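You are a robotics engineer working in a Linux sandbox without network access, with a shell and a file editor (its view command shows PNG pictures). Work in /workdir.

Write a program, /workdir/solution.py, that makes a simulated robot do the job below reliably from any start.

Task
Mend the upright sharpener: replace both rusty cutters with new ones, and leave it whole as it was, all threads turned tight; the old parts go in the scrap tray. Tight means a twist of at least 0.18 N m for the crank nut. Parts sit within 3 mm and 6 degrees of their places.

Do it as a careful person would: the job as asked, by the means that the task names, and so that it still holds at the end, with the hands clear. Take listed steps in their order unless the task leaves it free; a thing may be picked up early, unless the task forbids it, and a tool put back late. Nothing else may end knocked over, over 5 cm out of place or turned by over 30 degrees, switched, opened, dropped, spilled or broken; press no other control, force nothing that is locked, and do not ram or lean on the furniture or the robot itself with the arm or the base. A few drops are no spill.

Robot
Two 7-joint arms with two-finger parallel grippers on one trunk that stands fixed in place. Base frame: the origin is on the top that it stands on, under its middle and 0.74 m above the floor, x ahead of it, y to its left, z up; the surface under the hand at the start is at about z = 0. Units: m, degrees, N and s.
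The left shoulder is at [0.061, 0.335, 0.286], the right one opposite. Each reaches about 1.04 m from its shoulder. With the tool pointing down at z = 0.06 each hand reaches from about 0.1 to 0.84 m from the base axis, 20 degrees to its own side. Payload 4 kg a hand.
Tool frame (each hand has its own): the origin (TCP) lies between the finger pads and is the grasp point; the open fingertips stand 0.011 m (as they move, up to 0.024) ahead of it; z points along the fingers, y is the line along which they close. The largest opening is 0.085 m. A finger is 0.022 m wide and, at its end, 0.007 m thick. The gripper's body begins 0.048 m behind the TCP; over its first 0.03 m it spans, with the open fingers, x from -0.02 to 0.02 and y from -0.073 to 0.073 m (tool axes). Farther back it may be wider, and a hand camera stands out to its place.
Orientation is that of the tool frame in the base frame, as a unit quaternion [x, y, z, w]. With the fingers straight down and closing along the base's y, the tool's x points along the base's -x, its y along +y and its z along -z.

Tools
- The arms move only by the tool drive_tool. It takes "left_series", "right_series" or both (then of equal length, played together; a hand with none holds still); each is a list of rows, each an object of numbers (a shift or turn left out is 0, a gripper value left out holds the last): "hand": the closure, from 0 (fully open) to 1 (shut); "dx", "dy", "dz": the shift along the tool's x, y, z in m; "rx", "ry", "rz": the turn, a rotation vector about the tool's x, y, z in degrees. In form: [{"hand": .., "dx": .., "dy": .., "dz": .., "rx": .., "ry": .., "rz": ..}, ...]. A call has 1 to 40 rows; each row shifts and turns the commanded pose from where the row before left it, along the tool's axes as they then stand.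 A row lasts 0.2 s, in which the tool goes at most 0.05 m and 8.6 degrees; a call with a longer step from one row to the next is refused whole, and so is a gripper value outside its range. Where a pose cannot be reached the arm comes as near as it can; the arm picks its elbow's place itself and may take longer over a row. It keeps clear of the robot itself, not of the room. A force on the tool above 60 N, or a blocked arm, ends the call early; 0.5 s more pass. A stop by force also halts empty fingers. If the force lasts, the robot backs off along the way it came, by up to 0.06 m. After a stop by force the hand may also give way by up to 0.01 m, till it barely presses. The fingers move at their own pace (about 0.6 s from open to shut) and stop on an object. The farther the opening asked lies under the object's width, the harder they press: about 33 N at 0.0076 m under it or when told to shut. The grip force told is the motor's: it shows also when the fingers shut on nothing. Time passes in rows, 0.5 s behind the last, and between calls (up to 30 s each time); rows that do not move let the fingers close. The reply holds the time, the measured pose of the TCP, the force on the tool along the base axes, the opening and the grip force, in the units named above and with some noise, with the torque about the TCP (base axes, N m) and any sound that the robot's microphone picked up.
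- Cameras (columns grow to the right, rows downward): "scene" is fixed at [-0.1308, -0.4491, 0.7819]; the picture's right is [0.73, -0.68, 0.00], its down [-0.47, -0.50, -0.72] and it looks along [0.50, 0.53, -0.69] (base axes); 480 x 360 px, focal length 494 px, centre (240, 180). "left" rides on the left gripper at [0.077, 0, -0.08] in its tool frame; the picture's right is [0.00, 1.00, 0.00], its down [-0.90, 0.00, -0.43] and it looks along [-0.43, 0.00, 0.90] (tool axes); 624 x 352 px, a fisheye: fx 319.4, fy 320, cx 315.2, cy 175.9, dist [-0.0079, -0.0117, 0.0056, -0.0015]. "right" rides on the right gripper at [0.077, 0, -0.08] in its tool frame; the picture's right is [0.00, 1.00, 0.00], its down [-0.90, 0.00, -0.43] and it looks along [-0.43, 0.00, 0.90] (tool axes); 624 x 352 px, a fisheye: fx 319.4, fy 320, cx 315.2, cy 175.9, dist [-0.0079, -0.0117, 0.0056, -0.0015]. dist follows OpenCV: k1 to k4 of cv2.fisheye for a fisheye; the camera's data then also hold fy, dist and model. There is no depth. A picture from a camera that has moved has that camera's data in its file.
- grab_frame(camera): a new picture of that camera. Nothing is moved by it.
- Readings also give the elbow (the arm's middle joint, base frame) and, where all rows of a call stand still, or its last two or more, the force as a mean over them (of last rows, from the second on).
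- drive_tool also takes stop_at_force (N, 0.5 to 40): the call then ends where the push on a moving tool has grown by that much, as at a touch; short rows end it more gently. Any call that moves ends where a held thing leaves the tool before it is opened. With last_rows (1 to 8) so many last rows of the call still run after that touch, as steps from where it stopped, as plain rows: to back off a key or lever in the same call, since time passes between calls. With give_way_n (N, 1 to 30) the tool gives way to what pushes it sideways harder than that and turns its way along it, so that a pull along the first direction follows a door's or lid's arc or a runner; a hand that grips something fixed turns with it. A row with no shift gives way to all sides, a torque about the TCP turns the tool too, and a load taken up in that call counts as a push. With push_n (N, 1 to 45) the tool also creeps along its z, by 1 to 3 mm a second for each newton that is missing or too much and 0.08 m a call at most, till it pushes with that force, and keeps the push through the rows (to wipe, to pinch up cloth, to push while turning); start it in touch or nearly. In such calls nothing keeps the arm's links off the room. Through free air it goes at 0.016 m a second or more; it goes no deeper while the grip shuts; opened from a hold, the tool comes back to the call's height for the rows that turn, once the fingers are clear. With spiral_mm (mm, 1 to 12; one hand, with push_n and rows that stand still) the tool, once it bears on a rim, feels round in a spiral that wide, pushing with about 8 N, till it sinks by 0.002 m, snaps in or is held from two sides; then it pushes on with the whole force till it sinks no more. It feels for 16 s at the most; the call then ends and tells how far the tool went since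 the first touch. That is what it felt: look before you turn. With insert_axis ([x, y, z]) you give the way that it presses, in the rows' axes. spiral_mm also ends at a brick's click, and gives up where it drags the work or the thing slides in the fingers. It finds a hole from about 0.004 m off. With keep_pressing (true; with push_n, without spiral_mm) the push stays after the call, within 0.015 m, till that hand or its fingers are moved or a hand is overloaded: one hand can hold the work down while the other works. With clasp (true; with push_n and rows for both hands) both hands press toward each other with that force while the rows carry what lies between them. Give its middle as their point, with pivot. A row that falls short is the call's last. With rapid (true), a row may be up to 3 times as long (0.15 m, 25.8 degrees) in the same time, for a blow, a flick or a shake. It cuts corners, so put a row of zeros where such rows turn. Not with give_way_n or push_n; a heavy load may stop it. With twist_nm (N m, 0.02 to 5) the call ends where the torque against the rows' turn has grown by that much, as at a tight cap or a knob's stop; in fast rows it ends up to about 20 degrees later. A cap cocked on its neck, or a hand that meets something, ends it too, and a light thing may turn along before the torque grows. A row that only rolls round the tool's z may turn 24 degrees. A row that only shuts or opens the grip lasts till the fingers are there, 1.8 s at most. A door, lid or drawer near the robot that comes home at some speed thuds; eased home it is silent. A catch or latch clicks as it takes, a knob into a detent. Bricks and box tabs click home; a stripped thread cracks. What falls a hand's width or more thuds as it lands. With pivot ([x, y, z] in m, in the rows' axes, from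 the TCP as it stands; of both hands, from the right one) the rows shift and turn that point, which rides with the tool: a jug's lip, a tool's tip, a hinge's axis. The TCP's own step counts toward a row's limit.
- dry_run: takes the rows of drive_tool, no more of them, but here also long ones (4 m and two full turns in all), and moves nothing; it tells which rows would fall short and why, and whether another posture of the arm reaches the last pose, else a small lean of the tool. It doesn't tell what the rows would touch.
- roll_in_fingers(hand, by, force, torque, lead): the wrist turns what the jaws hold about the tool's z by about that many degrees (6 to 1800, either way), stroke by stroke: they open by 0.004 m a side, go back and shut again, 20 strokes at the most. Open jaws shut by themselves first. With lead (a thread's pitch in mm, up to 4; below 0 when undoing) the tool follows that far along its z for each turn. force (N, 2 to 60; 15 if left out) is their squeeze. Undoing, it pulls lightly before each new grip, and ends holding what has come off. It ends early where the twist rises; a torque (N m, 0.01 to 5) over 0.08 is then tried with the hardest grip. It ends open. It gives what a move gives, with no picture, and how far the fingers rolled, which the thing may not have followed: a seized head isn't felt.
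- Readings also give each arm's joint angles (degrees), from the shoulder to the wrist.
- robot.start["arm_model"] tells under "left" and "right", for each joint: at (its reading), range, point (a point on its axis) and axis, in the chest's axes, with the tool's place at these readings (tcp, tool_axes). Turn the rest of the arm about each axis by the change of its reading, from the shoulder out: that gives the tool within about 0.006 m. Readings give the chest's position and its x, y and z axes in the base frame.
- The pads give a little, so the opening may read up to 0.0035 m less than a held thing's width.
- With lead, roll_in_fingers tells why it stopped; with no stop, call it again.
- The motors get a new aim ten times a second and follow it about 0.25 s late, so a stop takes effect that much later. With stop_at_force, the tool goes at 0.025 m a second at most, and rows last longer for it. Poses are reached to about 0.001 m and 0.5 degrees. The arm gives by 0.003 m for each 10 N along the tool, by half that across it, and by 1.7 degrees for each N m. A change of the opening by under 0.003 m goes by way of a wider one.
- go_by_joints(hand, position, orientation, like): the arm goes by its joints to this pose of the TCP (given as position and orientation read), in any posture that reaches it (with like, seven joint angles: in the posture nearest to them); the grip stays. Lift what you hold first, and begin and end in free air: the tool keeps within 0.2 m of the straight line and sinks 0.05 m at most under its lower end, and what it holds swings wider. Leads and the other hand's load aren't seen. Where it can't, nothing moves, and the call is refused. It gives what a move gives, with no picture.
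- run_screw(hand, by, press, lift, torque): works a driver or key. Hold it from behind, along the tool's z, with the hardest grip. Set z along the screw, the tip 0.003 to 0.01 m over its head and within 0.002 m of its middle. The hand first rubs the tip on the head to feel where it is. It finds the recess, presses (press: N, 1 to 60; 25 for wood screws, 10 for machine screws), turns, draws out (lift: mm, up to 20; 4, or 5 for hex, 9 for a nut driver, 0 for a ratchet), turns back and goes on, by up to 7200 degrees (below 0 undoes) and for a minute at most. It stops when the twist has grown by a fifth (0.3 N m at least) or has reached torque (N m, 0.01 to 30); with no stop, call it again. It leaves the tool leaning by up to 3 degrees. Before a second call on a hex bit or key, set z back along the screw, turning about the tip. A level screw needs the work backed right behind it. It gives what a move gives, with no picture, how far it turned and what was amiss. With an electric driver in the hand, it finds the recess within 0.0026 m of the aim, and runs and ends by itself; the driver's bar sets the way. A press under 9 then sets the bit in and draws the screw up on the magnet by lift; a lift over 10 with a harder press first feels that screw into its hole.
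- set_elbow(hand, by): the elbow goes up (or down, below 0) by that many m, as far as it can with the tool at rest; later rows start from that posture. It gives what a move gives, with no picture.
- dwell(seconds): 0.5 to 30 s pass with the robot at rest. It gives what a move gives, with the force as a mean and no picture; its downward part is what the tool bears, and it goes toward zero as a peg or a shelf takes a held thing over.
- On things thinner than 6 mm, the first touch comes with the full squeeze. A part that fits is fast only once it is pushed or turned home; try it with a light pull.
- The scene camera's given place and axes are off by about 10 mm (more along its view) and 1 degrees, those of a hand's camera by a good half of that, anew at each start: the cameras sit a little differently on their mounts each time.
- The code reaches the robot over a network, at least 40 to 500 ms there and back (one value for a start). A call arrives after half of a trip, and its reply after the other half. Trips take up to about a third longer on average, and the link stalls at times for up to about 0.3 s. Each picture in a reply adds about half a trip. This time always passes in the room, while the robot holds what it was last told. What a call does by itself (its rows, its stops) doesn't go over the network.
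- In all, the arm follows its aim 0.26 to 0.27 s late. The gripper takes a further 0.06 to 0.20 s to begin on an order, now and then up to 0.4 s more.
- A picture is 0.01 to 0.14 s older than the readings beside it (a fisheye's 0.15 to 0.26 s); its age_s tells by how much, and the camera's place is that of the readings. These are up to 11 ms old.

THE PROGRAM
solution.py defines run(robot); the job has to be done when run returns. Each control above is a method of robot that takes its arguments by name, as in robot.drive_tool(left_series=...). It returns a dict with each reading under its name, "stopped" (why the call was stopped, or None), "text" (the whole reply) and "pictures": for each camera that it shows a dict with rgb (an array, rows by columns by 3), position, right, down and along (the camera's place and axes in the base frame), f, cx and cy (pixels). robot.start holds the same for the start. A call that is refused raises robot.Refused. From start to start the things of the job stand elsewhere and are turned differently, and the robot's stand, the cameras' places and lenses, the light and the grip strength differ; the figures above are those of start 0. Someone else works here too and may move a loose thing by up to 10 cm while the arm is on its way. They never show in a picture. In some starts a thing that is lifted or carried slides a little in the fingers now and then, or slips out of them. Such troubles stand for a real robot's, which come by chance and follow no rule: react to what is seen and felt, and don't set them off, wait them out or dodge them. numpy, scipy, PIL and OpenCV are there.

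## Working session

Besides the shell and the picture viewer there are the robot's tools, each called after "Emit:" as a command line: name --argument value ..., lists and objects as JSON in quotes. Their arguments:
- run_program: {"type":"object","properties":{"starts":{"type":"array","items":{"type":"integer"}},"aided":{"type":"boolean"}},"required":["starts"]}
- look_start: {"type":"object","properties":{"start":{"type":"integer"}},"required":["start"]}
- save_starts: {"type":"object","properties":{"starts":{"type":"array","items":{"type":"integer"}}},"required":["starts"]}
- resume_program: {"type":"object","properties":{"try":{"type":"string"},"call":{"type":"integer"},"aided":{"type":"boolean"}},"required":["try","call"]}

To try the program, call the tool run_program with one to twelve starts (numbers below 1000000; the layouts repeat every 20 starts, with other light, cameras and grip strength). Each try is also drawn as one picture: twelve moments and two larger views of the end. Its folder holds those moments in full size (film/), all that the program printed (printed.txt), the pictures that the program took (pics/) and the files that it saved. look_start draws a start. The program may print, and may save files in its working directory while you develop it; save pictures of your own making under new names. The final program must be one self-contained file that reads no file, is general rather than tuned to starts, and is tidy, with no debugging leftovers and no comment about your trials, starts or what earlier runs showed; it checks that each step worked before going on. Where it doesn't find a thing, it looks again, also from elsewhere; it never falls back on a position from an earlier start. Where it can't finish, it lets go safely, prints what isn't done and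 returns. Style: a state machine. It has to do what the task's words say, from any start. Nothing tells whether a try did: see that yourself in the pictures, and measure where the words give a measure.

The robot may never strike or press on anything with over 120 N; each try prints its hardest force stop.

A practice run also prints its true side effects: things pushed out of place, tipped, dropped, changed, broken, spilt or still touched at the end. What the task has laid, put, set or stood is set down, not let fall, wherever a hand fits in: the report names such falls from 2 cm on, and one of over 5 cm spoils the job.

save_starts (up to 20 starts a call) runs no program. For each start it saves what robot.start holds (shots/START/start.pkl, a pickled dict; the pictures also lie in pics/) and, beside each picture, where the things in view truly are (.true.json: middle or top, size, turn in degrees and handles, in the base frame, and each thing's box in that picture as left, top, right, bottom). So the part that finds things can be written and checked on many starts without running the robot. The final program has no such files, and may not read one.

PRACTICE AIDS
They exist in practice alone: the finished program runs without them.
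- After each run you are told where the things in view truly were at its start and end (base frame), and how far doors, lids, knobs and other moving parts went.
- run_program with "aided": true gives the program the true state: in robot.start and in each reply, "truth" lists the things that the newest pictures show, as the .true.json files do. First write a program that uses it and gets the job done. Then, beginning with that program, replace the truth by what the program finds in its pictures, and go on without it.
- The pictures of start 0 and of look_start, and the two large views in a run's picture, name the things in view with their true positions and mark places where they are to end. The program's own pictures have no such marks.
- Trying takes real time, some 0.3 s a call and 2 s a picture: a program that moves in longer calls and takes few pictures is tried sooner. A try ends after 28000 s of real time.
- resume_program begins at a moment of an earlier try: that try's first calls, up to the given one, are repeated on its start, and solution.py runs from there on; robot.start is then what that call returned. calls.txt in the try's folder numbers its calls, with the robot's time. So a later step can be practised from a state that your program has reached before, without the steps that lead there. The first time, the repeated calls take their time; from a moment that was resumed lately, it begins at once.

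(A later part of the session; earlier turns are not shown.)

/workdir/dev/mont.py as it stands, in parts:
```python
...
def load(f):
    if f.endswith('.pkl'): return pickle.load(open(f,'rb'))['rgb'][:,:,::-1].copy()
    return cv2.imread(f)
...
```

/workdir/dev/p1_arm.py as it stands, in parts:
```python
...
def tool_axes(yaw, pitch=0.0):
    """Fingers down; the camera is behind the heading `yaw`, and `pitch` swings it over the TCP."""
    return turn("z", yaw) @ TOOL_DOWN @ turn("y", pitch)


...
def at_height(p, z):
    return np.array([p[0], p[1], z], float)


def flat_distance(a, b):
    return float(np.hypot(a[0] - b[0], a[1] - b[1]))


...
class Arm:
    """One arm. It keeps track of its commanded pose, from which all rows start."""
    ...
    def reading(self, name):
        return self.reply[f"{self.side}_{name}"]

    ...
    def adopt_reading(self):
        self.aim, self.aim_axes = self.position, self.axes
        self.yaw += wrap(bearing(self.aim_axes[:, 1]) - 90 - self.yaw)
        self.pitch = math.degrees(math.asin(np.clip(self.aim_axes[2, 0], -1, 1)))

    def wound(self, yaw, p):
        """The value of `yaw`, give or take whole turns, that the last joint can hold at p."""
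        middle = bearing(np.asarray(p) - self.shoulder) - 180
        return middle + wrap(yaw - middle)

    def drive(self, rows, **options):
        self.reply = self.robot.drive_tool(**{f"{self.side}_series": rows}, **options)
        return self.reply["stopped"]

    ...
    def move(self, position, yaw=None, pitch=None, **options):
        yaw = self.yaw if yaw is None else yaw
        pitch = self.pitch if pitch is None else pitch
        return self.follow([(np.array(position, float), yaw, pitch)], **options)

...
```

```bash
cd /workdir && ls dev runs && cat dev/hooks0.py dev/p1_arm.py
```

```text
dev:
base.py
c1.py
c2.py
e1.py
e2.py
e3.py
e4.py
e5.py
e6.py
e7.py
e8.py
hooks0.py
kin.py
mont.py
p1_arm.py

runs:
002_start0
003_start0
004_start0
005_start0
006_start0
007_start0
008_start0
009_start0
010_start0
011_start1
011_start14
011_start2
011_start9
012_start1
012_start14
012_start2
012_start9
013_start9
import math, pickle, time
import numpy as np, cv2
from scipy.spatial.transform import Rotation
MAX_OPENING=0.0855
# ---------------------------------------------------------------- geometry

UP = np.array([0.0, 0.0, 1.0])
TOOL_DOWN = np.diag([-1.0, 1.0, -1.0])


def turn(axis, degrees):
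    return Rotation.from_euler(axis, degrees, degrees=True).as_matrix()


def tool_axes(yaw, pitch=0.0):
    """Fingers down; the camera is behind the heading `yaw`, and `pitch` swings it over the TCP."""
    return turn("z", yaw) @ TOOL_DOWN @ turn("y", pitch)


def heading(yaw):
    return np.array([math.cos(math.radians(yaw)), math.sin(math.radians(yaw)), 0.0])


def bearing(v):
    return math.degrees(math.atan2(v[1], v[0]))


def wrap(angle, period=360.0):
    return (angle + period / 2) % period - period / 2


def unit(v):
    return v / (np.linalg.norm(v, axis=-1, keepdims=True) + 1e-12)


def at_height(p, z):
    return np.array([p[0], p[1], z], float)


def flat_distance(a, b):
    return float(np.hypot(a[0] - b[0], a[1] - b[1]))


class Trouble(Exception):
    """A step did not work out."""


# ---------------------------------------------------------------- the arm

class Arm:
    """One arm. It keeps track of its commanded pose, from which all rows start."""

    def __init__(self, robot, side):
        self.robot, self.side, self.reply = robot, side, robot.start
        model = robot.start["arm_model"][side]
        self.shoulder = np.array(robot.start["chest position"]) + model["point"][0]
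        self.shoulder[2] += model["point"][1][2] - model["point"][0][2]
        self.yaw = self.pitch = 0.0
        self.adopt_reading()

    def reading(self, name):
        return self.reply[f"{self.side}_{name}"]

    @property
    def position(self):
        return np.array(self.reading("position"), float)

    @property
    def axes(self):
        return Rotation.from_quat(self.reading("orientation")).as_matrix()

    @property
    def force(self):
        return np.array(self.reading("contact_force"), float)

    @property
    def opening(self):
        return self.reading("grip_width")

    def adopt_reading(self):
        self.aim, self.aim_axes = self.position, self.axes
        self.yaw += wrap(bearing(self.aim_axes[:, 1]) - 90 - self.yaw)
        self.pitch = math.degrees(math.asin(np.clip(self.aim_axes[2, 0], -1, 1)))

    def wound(self, yaw, p):
        """The value of `yaw`, give or take whole turns, that the last joint can hold at p."""
        middle = bearing(np.asarray(p) - self.shoulder) - 180
        return middle + wrap(yaw - middle)

    def drive(self, rows, **options):
        self.reply = self.robot.drive_tool(**{f"{self.side}_series": rows}, **options)
        return self.reply["stopped"]

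    def rows_along(self, waypoints, step, swing):
        """Rows through (position, yaw, pitch) waypoints, from the commanded pose on."""
        rows, p, axes = [], self.aim, self.aim_axes
        last = np.r_[self.aim, self.yaw, self.pitch]
        for position, yaw, pitch in waypoints:
            goal = np.r_[position, yaw, pitch]
            gap = goal - last
            count = max(1, math.ceil(max(np.linalg.norm(gap[:3]) / step, np.hypot(*gap[3:]) / swing) - 1e-6))
            for pose in np.linspace(last, goal, count + 1)[1:]:
                new_axes = tool_axes(pose[3], pose[4])
                shift = axes.T @ (pose[:3] - p)
                twist = Rotation.from_matrix(axes.T @ new_axes).as_rotvec(degrees=True)
                pieces = max(1, math.ceil(np.linalg.norm(twist) / 8.55))
                values = map(float, np.r_[shift, twist] / pieces)
                rows += [dict(zip(("dx", "dy", "dz", "rx", "ry", "rz"), values))] * pieces
                p, axes = pose[:3], new_axes
            last = goal
        return rows

    def follow(self, waypoints, opening=None, step=0.045, swing=8.3, **options):
        """Go through the waypoints. Returns why it was stopped, or None on arrival."""
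        rows = self.rows_along(waypoints, step, swing)
        if opening is not None:
            rows[0] = dict(rows[0], hand=closure(opening))
        stopped = None
        while rows and not stopped:
            stopped, rows = self.drive(rows[:40], **options), rows[40:]
        position, self.yaw, self.pitch = waypoints[-1]
        miss = self.position - position
        axes = tool_axes(self.yaw, self.pitch)
        skew = Rotation.from_matrix(axes.T @ self.axes).as_rotvec()
        if stopped or np.linalg.norm(miss) > 0.004 or np.linalg.norm(skew) > 0.03:
            self.yaw = self.wound(self.yaw, self.position)
            self.adopt_reading()
            return stopped or "fell short"
        self.aim = position + 0.25 * miss
        self.aim_axes = axes @ Rotation.from_rotvec(0.25 * skew).as_matrix()
        return None

    def move(self, position, yaw=None, pitch=None, **options):
        yaw = self.yaw if yaw is None else yaw
        pitch = self.pitch if pitch is None else pitch
        return self.follow([(np.array(position, float), yaw, pitch)], **options)

    def set_opening(self, opening):
        self.drive([{"hand": closure(opening)}])
        return self.opening


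def closure(opening):
    return float(np.clip(1 - opening / MAX_OPENING, 0, 1))
```

```bash
cd /workdir && cat dev/c1.py && cat dev/c2.py && cat dev/mont.py && cat dev/base.py && cat shots/0/pics/000_scene.true.json | head -80
```

```text
CAM=np.array([0.077,0,-0.08])
def run(robot):
    A=Arm(robot,'right'); L=Arm(robot,'left')
    allt=list(robot.start['truth']); pics={}
    def truth(n): return [t for t in allt if t['name']==n and 'centre' in t]
    def chk(r,tag):
        if r: print(tag,r,A.reply['right_joint angles'])
    chk(L.follow([(at_height(L.aim,max(L.aim[2],0.33)),0,0),(np.array([0.38,0.56,0.34]),100,0)]),'park')
    def look(tag):
        r=robot.grab_frame(camera='right'); pic=dict(r['pictures']['right']); pic.update(tcp=A.position,R=A.axes,width=A.opening,truth=r['truth']); allt.extend(r['truth'])
        pickle.dump(pic,open(f'v_{tag}.pkl','wb'))
    def view(tag,cam,yaw,pitch):
        chk(A.move(np.array(cam)-tool_axes(yaw,pitch)@CAM,yaw,pitch),tag); look(tag)
    chk(A.move([0.36,-0.27,0.33],-40,0,opening=0),'first'); look('s5')
    for i,(cam,yaw,pitch) in enumerate([((0.30,-0.25,0.33),-40,20),((0.32,-0.12,0.34),-75,10),((0.27,-0.05,0.35),-10,15),((0.23,0.10,0.35),0,15),((0.28,0.22,0.34),-30,15)]): view('s%d'%i,cam,yaw,pitch)
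    c=at_height(truth('crank nut')[0]['centre'],0)
    A.move(c+[0,0,0.2],-10,0,opening=0.045)
    for i,yaw in enumerate([-10,-90,-180,-270]):
        chk(A.move(c+[0,0,0.17],yaw,0),'c'); look('c%d'%i)
    view('c4',c+[0,0,0.27],-180,20)
    cs=sorted({tuple(t['centre']) for t in truth('new cutter')})
    for k,q in enumerate(cs[:2]):
        q=at_height(q,0)
        y=-90 if q[1]<0.15 else -45
        chk(A.move(q+[0,0,0.17],y,0),'na'); look('n%da'%k)
        view('n%db'%k,q+[0,0,0.27],y,20)
        if flat_distance(q,c)>0.135 and q[0]<0.39:
            chk(A.follow([(q+[0,0,0.17],y+30,0),(q+[0,0,0.085],y+30,0)]),'nc'); look('n%dc'%k); A.move(q+[0,0,0.17])
    pickle.dump(allt,open('truth.pkl','wb'))
def run(robot):
    A=Arm(robot,'right'); L=Arm(robot,'left')
    def ex(r): return ' | '.join(x for x in r['text'].split('\n') if not x.startswith(('left_','right_','chest','clock')) and 'joints allow' not in x)
    def show(tag,B=A): print(tag,B.position,round(B.yaw),[round(x) for x in B.reading('joint angles')],ex(B.reply))
    def joints(B,p,yaw,like):
        B.reply=robot.go_by_joints(hand=B.side,position=p,orientation=list(Rotation.from_matrix(tool_axes(yaw)).as_quat()),like=like); B.yaw=yaw; B.adopt_reading(); show('gbj',B)
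    joints(L,[0.40,0.58,0.30],125,[-35,20,0,85,0,75,90])
    joints(A,[0.42,-0.30,0.30],-85,[5,15,0,95,0,70,90])
    for p in [(0.183,0.246),(0.175,0.223),(0.231,0.256),(0.309,0.266),(0.162,0.013),(0.175,0.082)]:
        A.move([0.3,0.1,0.18],-130)
        for yaw in (-130,-60,0,-200):
            A.move([*p,0.18],yaw); show(p)
            r=robot.dry_run(right_series=[{'dz':0.07},{'dz':0.085}]); print('     dry',r['text'])
import sys,pickle,cv2,numpy as np,glob,os
def load(f):
    if f.endswith('.pkl'): return pickle.load(open(f,'rb'))['rgb'][:,:,::-1].copy()
    return cv2.imread(f)
if __name__=='__main__':
    cols=int(sys.argv[1]); sc=float(sys.argv[2]); fs=sys.argv[3:]
    crop=None
    if ',' in fs[0]: crop=[int(x) for x in fs[0].split(',')]; fs=fs[1:]
    ims=[]
    for f in fs:
        im=load(f)
        if crop: im=im[crop[1]:crop[3],crop[0]:crop[2]]
        im=cv2.resize(im,None,fx=sc,fy=sc,interpolation=cv2.INTER_CUBIC)
        cv2.putText(im,os.path.basename(f)[:-4],(4,16),0,0.5,(0,255,0),1); ims.append(im)
    H=max(i.shape[0] for i in ims);W=max(i.shape[1] for i in ims)
    ims=[cv2.copyMakeBorder(i,0,H-i.shape[0],0,W-i.shape[1],0) for i in ims]
    while len(ims)%cols: ims.append(np.zeros_like(ims[0]))
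    cv2.imwrite('/tmp/m.png',np.vstack([np.hstack(ims[i:i+cols]) for i in range(0,len(ims),cols)]))
import math, pickle, time
import numpy as np, cv2
from scipy.spatial.transform import Rotation as Rot

DOWN = np.array([[-1.,0,0],[0,1,0],[0,0,-1]])
def Rz(a): return Rot.from_euler('z',a,degrees=True).as_matrix()
def Ry(a): return Rot.from_euler('y',a,degrees=True).as_matrix()
def Rx(a): return Rot.from_euler('x',a,degrees=True).as_matrix()
def ori(yaw=0, pitch=0, roll=0):
    # yaw about base z, pitch about tool y (positive: camera looks more straight down)
    return Rz(yaw) @ DOWN @ Ry(pitch) @ Rx(roll)

class Arm:
    def __init__(s, robot, side):
        s.r=robot; s.side=side; s.last=robot.start; s.sync(); s.n=0
    def sync(s):
        s.p=np.array(s.last[s.side+'_position'],float); s.R=Rot.from_quat(s.last[s.side+'_orientation']).as_matrix()
    @property
    def pos(s): return np.array(s.last[s.side+'_position'],float)
    @property
    def rot(s): return Rot.from_quat(s.last[s.side+'_orientation']).as_matrix()
    @property
    def width(s): return s.last[s.side+'_grip_width']
    @property
    def force(s): return np.array(s.last[s.side+'_contact_force'])
    def rows(s,p,R,step=0.04,turn=8.0,p0=None,R0=None):
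        p0=s.p if p0 is None else p0; R0=s.R if R0 is None else R0
        rv=Rot.from_matrix(R0.T@R).as_rotvec(); d=np.asarray(p)-p0
        n=max(1,math.ceil(np.linalg.norm(d)/step-1e-6),math.ceil(np.degrees(np.linalg.norm(rv))/turn-1e-6))
        out=[]
        for i in range(n):
            Ri=R0@Rot.from_rotvec(rv*i/n).as_matrix(); t=Ri.T@d/n; w=np.degrees(rv/n)
            out.append(dict(dx=t[0],dy=t[1],dz=t[2],rx=w[0],ry=w[1],rz=w[2]))
        return [{k:float(v) for k,v in r.items()} for r in out]
    def drive(s,rows,**kw):
        t=time.time()
        s.last=s.r.drive_tool(**{s.side+'_series':rows},**kw); s.show('%dr %s'%(len(rows),list(kw.values()) or ''))
        e=' | '.join(x for x in extra(s.last).split(' | ') if 'joints allow' not in x and not x.startswith('stopped'))
        if e: print('   >>',e)
        return s.last
    def show(s,tag=''):
        l=s.last;k=s.side
        print(f"[{l['clock']:.1f}] {tag}",l[k+'_position'],'ypr',np.round(Rot.from_matrix(s.rot@DOWN.T).as_euler('ZYX',degrees=True),1),'F',l[k+'_contact_force'],'T',l[k+'_wrist_torque'],'w',l[k+'_grip_width'],l[k+'_gripper_force'],(l['stopped'] or '')[:70], l.get('sound') or '')
    def move(s,p,R=None,hand=None,step=0.04,turn=8.0,**kw):
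        R=s.R if R is None else R
        rows=s.rows(p,R,step,turn)
        if hand is not None: rows[0]['hand']=hand
        while rows:
            s.drive(rows[:40],**kw); rows=rows[40:]
            if s.last['stopped']: break
        if s.last['stopped'] or 'push_n' in kw or 'give_way_n' in kw: s.sync()
        else:
            s.p=np.array(p,float); s.R=R
            if np.linalg.norm(s.pos-s.p)>0.005: print('   SHORT',extra(s.last)); s.sync(); raise RuntimeError('short')
        return s.last
    def hand(s,h): return s.drive([{'hand':h}])
    def call(s,name,**kw):
        t=time.time()
        s.last=getattr(s.r,name)(**kw); s.show(name+str(kw)+' %.1fs'%(time.time()-t)); print('   >>',extra(s.last)); s.sync(); return s.last
    def look(s,tag,cam=None):
        cam=cam or s.side
        r=s.r.grab_frame(camera=cam); pic=dict(r['pictures'][cam]); pic['tcp']=s.pos; pic['R']=s.rot; pic['width']=s.width; pic['truth']=r.get('truth')
        s.n+=1
        pickle.dump(pic,open(f'v_{tag}.pkl','wb'))
        return pic
def extra(l):
    return ' | '.join(x for x in l['text'].split('\n') if not x.startswith(('left_','right_','chest','clock')))
def truth(r,name):
    t=r['truth']
    if isinstance(t,dict): t=t['things']
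    return [x for x in t if x['name']==name and 'centre' in x]
def H(w): return float(np.clip(1-w/0.0855,0,1))
def tr(r,*names):
    t=r['truth']
    if isinstance(t,dict): t=t['things']
    print('   T:',[(x['name'],x['centre'],x['yaw'],x['tilt'],x['foot_top_z']) for x in t if x['name'] in names and 'centre' in x])
def settle(A,p,R=None,tol=0.0003):
    R=A.R if R is None else R
    p=np.array(p,float)
    for i in range(3):
        if np.linalg.norm(A.pos-p)<tol and np.linalg.norm(Rot.from_matrix(A.rot.T@R).as_rotvec())<0.004: break
        A.sync(); A.move(p,R)
    A.p=p; A.R=R
{"time_s": 0.0, "things": [{"name": "new cutter", "centre": [0.25, 0.054, 0.021], "size": [0.018, 0.018, 0.042], "yaw": -86.0, "tilt": 0, "foot_top_z": [0.0, 0.042], "box": [203, 228, 213, 248]}, {"name": "new cutter", "centre": [0.227, -0.038, 0.021], "size": [0.018, 0.018, 0.042], "yaw": 19.0, "tilt": 0, "foot_top_z": [0.0, 0.042], "box": [226, 262, 236, 283]}, {"name": "bell housing", "centre": [0.33, -0.02, 0.068], "size": [0.066, 0.066, 0.068], "yaw": -90.0, "tilt": 0, "foot_top_z": [0.034, 0.102], "box": [246, 203, 282, 246]}, {"name": "crank", "centre": [0.33, -0.047, 0.118], "size": [0.078, 0.023, 0.031], "yaw": -90.0, "tilt": 0, "foot_top_z": [0.102, 0.133], "box": [258, 207, 293, 231]}, {"name": "crank nut", "centre": [0.33, -0.02, 0.123], "size": [0.032, 0.032, 0.015], "yaw": -90.0, "tilt": 0, "foot_top_z": [0.116, 0.131], "box": [256, 193, 274, 210]}, {"name": "scrap tray", "top": [0.304, -0.144, 0.004], "size": [0.144, 0.104], "yaw": -10.0}, {"name": "scrap tray", "centre": [0.304, -0.144, 0.015], "size": [0.15, 0.11, 0.03], "yaw": -10.0, "tilt": 0, "foot_top_z": [0.0, 0.03], "box": [252, 245, 351, 329]}, {"name": "cutter board", "centre": [0.27, 0.15, 0.012], "size": [0.11, 0.05,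 0.024], "yaw": -90.0, "tilt": 0, "foot_top_z": [0.0, 0.024], "box": [161, 191, 211, 234]}, {"name": "leaflet", "centre": [0.591, 0.002, 0.133], "size": [0.42, 0.193, 0.265], "yaw": -92.0, "tilt": 0, "foot_top_z": [0.0, 0.265], "box": [243, 31, 462, 252]}, {"name": "eraser plug", "centre": [0.347, 0.323, 0.019], "size": [0.011, 0.011, 0.021], "yaw": -90.0, "tilt": 0, "foot_top_z": [0.008, 0.029], "box": [162, 148, 167, 156]}, {"name": "eraser plug", "centre": [0.389, 0.323, 0.019], "size": [0.011, 0.011, 0.021], "yaw": -90.0, "tilt": 0, "foot_top_z": [0.008, 0.029], "box": [176, 140, 181, 149]}, {"name": "eraser plug", "centre": [0.305, 0.323, 0.019], "size": [0.011, 0.011, 0.021], "yaw": -90.0, "tilt": 0, "foot_top_z": [0.008, 0.029], "box": [147, 156, 153, 165]}, {"name": "eraser plug", "centre": [0.263, 0.323, 0.019], "size": [0.011, 0.011, 0.021], "yaw": -90.0, "tilt": 0, "foot_top_z": [0.008, 0.029], "box": [132, 164, 138, 173]}, {"name": "eraser plug", "centre": [0.221, 0.323, 0.019], "size": [0.011, 0.011, 0.021], "yaw": -90.0, "tilt": 0, "foot_top_z": [0.008, 0.029], "box": [116, 173, 123, 182]}, {"name": "ferrule", "centre": [0.347, 0.367, 0.017], "size": [0.014, 0.014, 0.018], "yaw": -90.0, "tilt": 0, "foot_top_z": [0.008, 0.026], "box": [150, 140, 157, 148]}, {"name": "tip board", "centre": [0.305, 0.345, 0.006], "size": [0.09, 0.216, 0.012], "yaw": -90.0, "tilt": 0, "foot_top_z": [0.0, 0.012], "box": [95, 130, 192, 194]}]}
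```

View /workdir/start0/pics/000_scene.png

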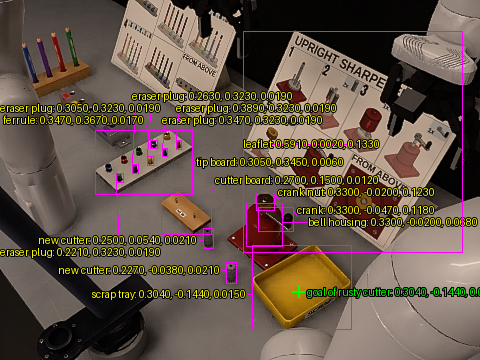

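```bash
cd /workdir && python3 dev/mont.py 3 0.9 runs/012_start2/v_s*.pkl runs/012_start2/v_c*.pkl runs/012_start2/v_n0a.pkl; cat start0/pics/000_right.json; python3 - <<'E'
import pickle
for s in range(20):
    st=pickle.load(open(f'/workdir/shots/{s}/start.pkl','rb'))
    p=st['pictures']['right']
    from scipy.spatial.transform import Rotation as R
    import numpy as np
    Rm=R.from_quat(st['right_orientation']).as_matrix()
    print(s,p['rgb'].shape,p['f'],p['fy'],p['cx'],p['cy'],p['dist'],np.round(Rm.T@(np.array(p['position'])-st['right_position']),4),np.round(Rm.T@p['along'],3),np.round(Rm.T@p['right'],3),st['right_position'],st['left_position'])
E
```

```text
{"position": [0.3116, -0.2466, 0.448], "right": [0.0027, 1.0, 0.0007], "down": [0.9014, -0.0027, 0.4329], "along": [0.4329, -0.0005, -0.9014], "f": 319.4, "cx": 315.2, "cy": 175.9, "fy": 320.0, "dist": [-0.0079, -0.0117, 0.0056, -0.0015], "model": "fisheye", "age_s": 0.174}0 (352, 624, 3) 319.4 320.0 315.2 175.9 [-0.0079 -0.0117  0.0056 -0.0015] [ 0.0766 -0.0002 -0.0793] [-0.431  0.     0.902] [-0.001  1.    -0.001] [0.3884, -0.2466, 0.3689] [0.3577, 0.1162, 0.3859]
1 (352, 624, 3) 319.4 320.0 315.2 175.9 [-0.0079 -0.0117  0.0056 -0.0015] [ 0.0763  0.0001 -0.0793] [-0.431  0.001  0.902] [ 0.001  1.    -0.001] [0.381, -0.2583, 0.3475] [0.3654, 0.0892, 0.3529]
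2 (352, 624, 3) 319.4 320.0 315.2 175.9 [-0.0079 -0.0117  0.0056 -0.0015] [ 0.0772  0.0005 -0.0791] [-0.43   0.     0.903] [-0.  1. -0.] [0.3582, -0.115, 0.3786] [0.3477, 0.1434, 0.3929]
3 (352, 624, 3) 319.4 320.0 315.2 175.9 [-0.0079 -0.0117  0.0056 -0.0015] [ 0.0767  0.0004 -0.079 ] [-0.431  0.001  0.902] [ 0.     1.    -0.001] [0.4056, -0.2163, 0.3505] [0.3693, 0.072, 0.3496]
4 (352, 624, 3) 319.4 320.0 315.2 175.9 [-0.0079 -0.0117  0.0056 -0.0015] [ 0.0757 -0.0003 -0.078 ] [-0.429 -0.     0.903] [-0.  1.  0.] [0.4094, -0.2096, 0.3425] [0.3522, 0.1321, 0.4107]
5 (352, 624, 3) 319.4 320.0 315.2 175.9 [-0.0079 -0.0117  0.0056 -0.0015] [ 0.0768 -0.0001 -0.0789] [-0.43   0.001  0.903] [ 0.001  1.    -0.   ] [0.4254, -0.1751, 0.3501] [0.3425, 0.1556, 0.4175]
6 (352, 624, 3) 319.4 320.0 315.2 175.9 [-0.0079 -0.0117  0.0056 -0.0015] [ 0.0768  0.0003 -0.0793] [-0.428 -0.     0.904] [-0.  1.  0.] [0.3938, -0.2375, 0.3685] [0.3622, 0.1018, 0.3532]
7 (352, 624, 3) 319.4 320.0 315.2 175.9 [-0.0079 -0.0117  0.0056 -0.0015] [ 0.0768  0.0004 -0.0791] [-0.43  -0.     0.903] [0.001 1.    0.   ] [0.4122, -0.4724, 0.3607] [0.542, -0.0368, 0.3302]
8 (352, 624, 3) 319.4 320.0 315.2 175.9 [-0.0079 -0.0117  0.0056 -0.0015] [ 0.0768 -0.0007 -0.0789] [-0.429  0.001  0.903] [-0.     1.    -0.001] [0.3901, -0.4626, 0.4114] [0.5427, -0.0254, 0.3272]
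9 (352, 624, 3) 319.4 320.0 315.2 175.9 [-0.0079 -0.0117  0.0056 -0.0015] [ 0.0768  0.0002 -0.0792] [-0.43   0.     0.903] [0.001 1.    0.   ] [0.5184, -0.4384, 0.3185] [0.5432, -0.0147, 0.2932]
10 (352, 624, 3) 319.4 320.0 315.2 175.9 [-0.0079 -0.0117  0.0056 -0.0015] [ 0.0773 -0.0001 -0.0787] [-0.43  -0.     0.903] [0. 1. 0.] [0.3555, -0.1226, 0.421] [0.3849, 0.2516, 0.3557]
11 (352, 624, 3) 319.4 320.0 315.2 175.9 [-0.0079 -0.0117  0.0056 -0.0015] [ 0.0768  0.0001 -0.0788] [-0.431  0.     0.902] [0.001 1.    0.   ] [0.3637, -0.2816, 0.3288] [0.4577, 0.0448, 0.3873]
12 (352, 624, 3) 319.4 320.0 315.2 175.9 [-0.0079 -0.0117  0.0056 -0.0015] [ 0.0776 -0.0002 -0.0791] [-0.429 -0.001  0.903] [-0.001  1.     0.   ] [0.3427, -0.1555, 0.3995] [0.3466, 0.1463, 0.4114]
13 (352, 624, 3) 319.4 320.0 315.2 175.9 [-0.0079 -0.0117  0.0056 -0.0015] [ 0.077  -0.001  -0.0789] [-0.431  0.     0.902] [0.001 1.    0.   ] [0.4812, -0.2526, 0.321] [0.4298, 0.1639, 0.3234]
14 (352, 624, 3) 319.4 320.0 315.2 175.9 [-0.0079 -0.0117  0.0056 -0.0015] [ 0.0769  0.0003 -0.0792] [-0.43  -0.002  0.903] [-0.002  1.     0.001] [0.4116, -0.2049, 0.3372] [0.3659, 0.0876, 0.4226]
15 (352, 624, 3) 319.4 320.0 315.2 175.9 [-0.0079 -0.0117  0.0056 -0.0015] [ 0.0764 -0.0003 -0.0786] [-0.431  0.001  0.902] [ 0.001  1.    -0.   ] [0.4292, -0.1649, 0.3411] [0.4827, 0.2502, 0.3295]
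16 (352, 624, 3) 319.4 320.0 315.2 175.9 [-0.0079 -0.0117  0.0056 -0.0015] [ 0.0773  0.0002 -0.0795] [-0.429 -0.001  0.903] [-0.001  1.     0.   ] [0.3749, -0.469, 0.3169] [0.4591, 0.0232, 0.3689]
17 (352, 624, 3) 319.4 320.0 315.2 175.9 [-0.0079 -0.0117  0.0056 -0.0015] [ 0.0765 -0.0001 -0.0791] [-0.432  0.001  0.902] [ 0.     1.    -0.001] [0.4036, -0.4798, 0.3996] [0.5427, -0.0302, 0.3183]
18 (352, 624, 3) 319.4 320.0 315.2 175.9 [-0.0079 -0.0117  0.0056 -0.0015] [ 0.0766  0.0001 -0.0793] [-0.431  0.     0.903] [0.001 1.    0.   ] [0.4346, -0.4522, 0.3931] [0.5433, -0.0028, 0.2931]
19 (352, 624, 3) 319.4 320.0 315.2 175.9 [-0.0079 -0.0117  0.0056 -0.0015] [ 0.0767 -0.0002 -0.0791] [-0.43   0.     0.903] [-0.  1. -0.] [0.4294, -0.1644, 0.3532] [0.4053, 0.2178, 0.316]
```

View /tmp/m.png

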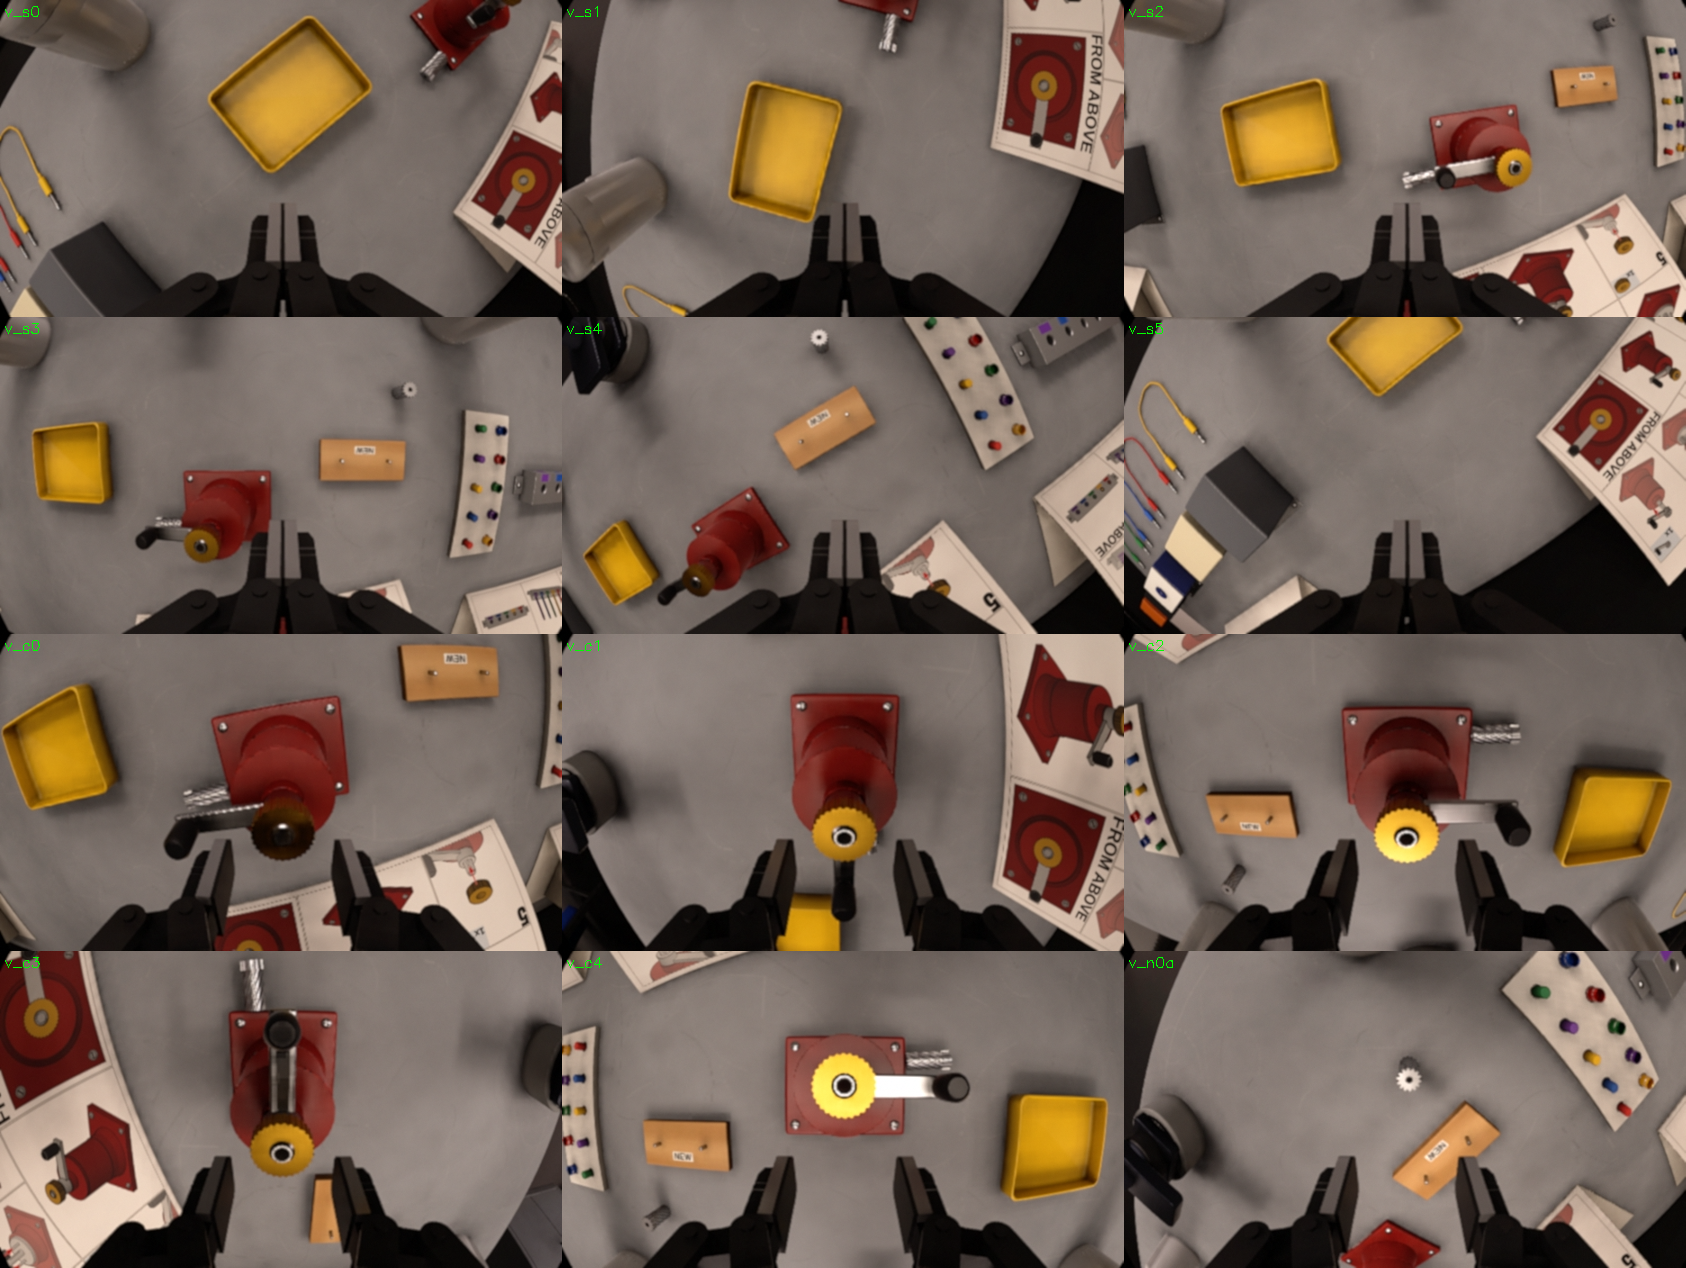

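```bash
cd /workdir && cat > dev/layouts.py <<'E'
import json,glob,numpy as np,math
def things(s):
    out={}
    for f in glob.glob(f'/workdir/shots/{s}/pics/*.true.json'):
        for t in json.load(open(f))['things']:
            if 'centre' in t: out[(t['name'],tuple(t['centre']))]=t
    return list(out.values())
if __name__=='__main__':
  for s in range(20):
    T=things(s); g=lambda n:[t for t in T if t['name']==n]
    f=lambda t:'(%.3f,%.3f %d%s)'%(*t['centre'][:2],t['yaw'],' L' if t['tilt']>30 else '')
    print(s,'S',*[t['centre'][:2] for t in g('crank nut')],'T',*map(f,g('scrap tray')),'B',*map(f,g('cutter board')),'Lf',*map(f,g('leaflet')),'N',*map(f,g('new cutter')))
E
python3 dev/layouts.py
cat > dev/c1.py <<'E'
CAM=np.array([0.077,0,-0.08])
SURVEY=[((0.42,-0.38,0.28),-50,0),((0.42,-0.30,0.28),-170,0),((0.38,-0.08,0.26),-180,0),((0.36,0.16,0.26),-180,0),((0.27,0.19,0.26),-140,0),((0.28,0.12,0.25),0,15),((0.32,-0.07,0.25),-10,15),((0.34,-0.28,0.24),-60,20)]
def run(robot):
    A=Arm(robot,'right'); L=Arm(robot,'left')
    allt=list(robot.start['truth'])
    def truth(n): return [t for t in allt if t['name']==n and 'centre' in t]
    def chk(r,tag):
        if r: print(tag,r,A.reply['right_joint angles'])
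    def joints(B,p,yaw,like):
        B.reply=robot.go_by_joints(hand=B.side,position=p,orientation=list(Rotation.from_matrix(tool_axes(yaw)).as_quat()),like=like); B.yaw=yaw; B.adopt_reading(); chk(B.reply['stopped'],'gbj')
    for B in (L,A):
        if B.aim[2]<0.35: chk(B.move(at_height(B.aim,0.35)),'up')
    joints(L,[0.40,0.58,0.35],125,[-35,20,0,85,0,75,90])
    joints(A,[0.44,-0.32,0.35],-85,[5,15,0,95,0,70,90])
    def look(tag):
        r=robot.grab_frame(camera='right'); pic=dict(r['pictures']['right']); pic.update(tcp=A.position,R=A.axes,width=A.opening,truth=r['truth'],joints=A.reading('joint angles')); allt.extend(r['truth'])
        pickle.dump(pic,open(f'v_{tag}.pkl','wb'))
    def go(tag,p,yaw,pitch,**k):
        chk(A.move(p,yaw,pitch,**k),tag); A.drive([{}]); look(tag)
    for i,(p,yaw,pitch) in enumerate(SURVEY): go('s%d'%i,p,yaw,pitch,opening=0)
    c=at_height(truth('crank nut')[0]['centre'],0)
    A.move(c+[0,0,0.2],-90,0)
    for i,yaw in enumerate([-20,-100,-180,-260]): go('c%d'%i,c+[0,0,0.175],A.wound(yaw,c) if 0 else yaw,0)
    go('c4',c+[0,0,0.27]-tool_axes(-130,15)@CAM,-130,15)
    cs=sorted({tuple(t['centre']) for t in truth('new cutter')})
    for k,q0 in enumerate(cs[:2]):
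        q=at_height(q0,0)
        y=-90 if q[1]<0.15 else -130
        go('n%da'%k,q+[0,0,0.17],y,0,opening=0.036)
        go('n%db'%k,q+[0,0,0.255]-tool_axes(y-40,10)@CAM,y-40,10)
        if flat_distance(q,c)>0.135 and q[0]<0.38:
            A.move(q+[0,0,0.17],y,0); go('n%dc'%k,q+[0,0,0.085],y,0); A.move(q+[0,0,0.17])
    pickle.dump(allt,open('truth.pkl','wb'))
E
cat dev/hooks0.py dev/p1_arm.py dev/c1.py > solution.py
```

```text
0 S [0.33, -0.02] T (0.304,-0.144 -10) B (0.270,0.150 -90) Lf (0.591,0.002 -92) N (0.250,0.054 -86) (0.227,-0.038 19)
1 S [0.33, -0.02] T (0.270,-0.265 -90) B (0.393,0.173 -80) Lf (0.555,-0.055 -95) N (0.352,-0.139 73) (0.345,0.172 86 L)
2 S [0.33, 0.03] T (0.270,-0.215 -90) B (0.270,0.200 -90) Lf (0.578,0.084 -79) N (0.183,0.246 118) (0.354,-0.048 4 L)
3 S [0.33, -0.07] T (0.270,-0.315 -90) B (0.270,0.100 -90) Lf (0.606,-0.006 -90) N (0.306,0.215 -146) (0.236,0.189 -109)
4 S [0.33, -0.02] T (0.270,-0.265 -90) B (0.270,0.150 -90) Lf (0.533,-0.112 -74) N (0.231,0.256 174) (0.203,-0.006 166)
5 S [0.28, 0.03] T (0.220,-0.215 -90) B (0.220,0.200 -90) Lf (0.544,0.087 -83) N (0.178,0.077 135) (0.323,0.163 -49)
6 S [0.28, -0.02] T (0.220,-0.265 -90) B (0.217,0.174 -59) Lf (0.556,-0.082 -89) N (0.251,0.194 47) (0.175,0.082 33)
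7 S [0.28, -0.07] T (0.220,-0.315 -90) B Lf (0.504,-0.106 -83) N (0.162,0.013 47) (0.184,-0.101 41)
8 S [0.33, -0.17] T (0.270,-0.415 -90) B (0.270,0.000 -90) Lf (0.512,-0.299 -92) N (0.318,0.096 -136) (0.340,-0.273 105)
9 S [0.28, -0.07] T (0.220,-0.315 -90) B Lf (0.475,-0.164 -84) N (0.180,-0.097 76) (0.173,0.006 3 L)
10 S [0.33, 0.08] T B (0.270,0.250 -90) Lf N (0.384,0.143 -11) (0.422,0.026 -13)
11 S [0.28, -0.07] T (0.220,-0.315 -90) B Lf (0.511,0.029 -84) N (0.270,0.119 -34) (0.346,0.085 -71)
12 S [0.33, 0.03] T (0.270,-0.215 -90) B (0.270,0.200 -90) Lf (0.498,0.060 -92) N (0.325,0.099 21) (0.332,0.145 -29)
13 S [0.33, -0.02] T (0.270,-0.265 -90) B (0.270,0.150 -90) Lf (0.561,-0.004 -75) N (0.193,0.155 -136) (0.309,0.266 154)
14 S [0.33, -0.02] T (0.270,-0.265 -90) B (0.270,0.150 -90) Lf (0.566,0.018 -73) N (0.296,0.061 -175 L) (0.356,0.180 -165)
15 S [0.33, -0.02] T (0.270,-0.265 -90) B Lf (0.598,-0.037 -82) N (0.257,0.182 21) (0.331,0.190 -121)
16 S [0.28, -0.12] T (0.220,-0.365 -90) B (0.220,0.050 -90) Lf (0.523,-0.058 -96) N (0.248,-0.038 -84) (0.274,0.134 -17)
17 S [0.33, -0.17] T B (0.223,0.004 -79) Lf (0.551,-0.298 -98) N (0.266,0.025 -74 L) (0.341,0.030 120)
18 S [0.28, -0.12] T (0.220,-0.365 -90) B (0.220,0.050 -90) Lf (0.497,-0.165 -81) N (0.315,0.008 -28) (0.184,-0.055 -13)
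19 S [0.33, 0.03] T B (0.270,0.200 -90) Lf (0.594,-0.027 -84) N (0.175,0.223 38) (0.411,0.134 54)
```

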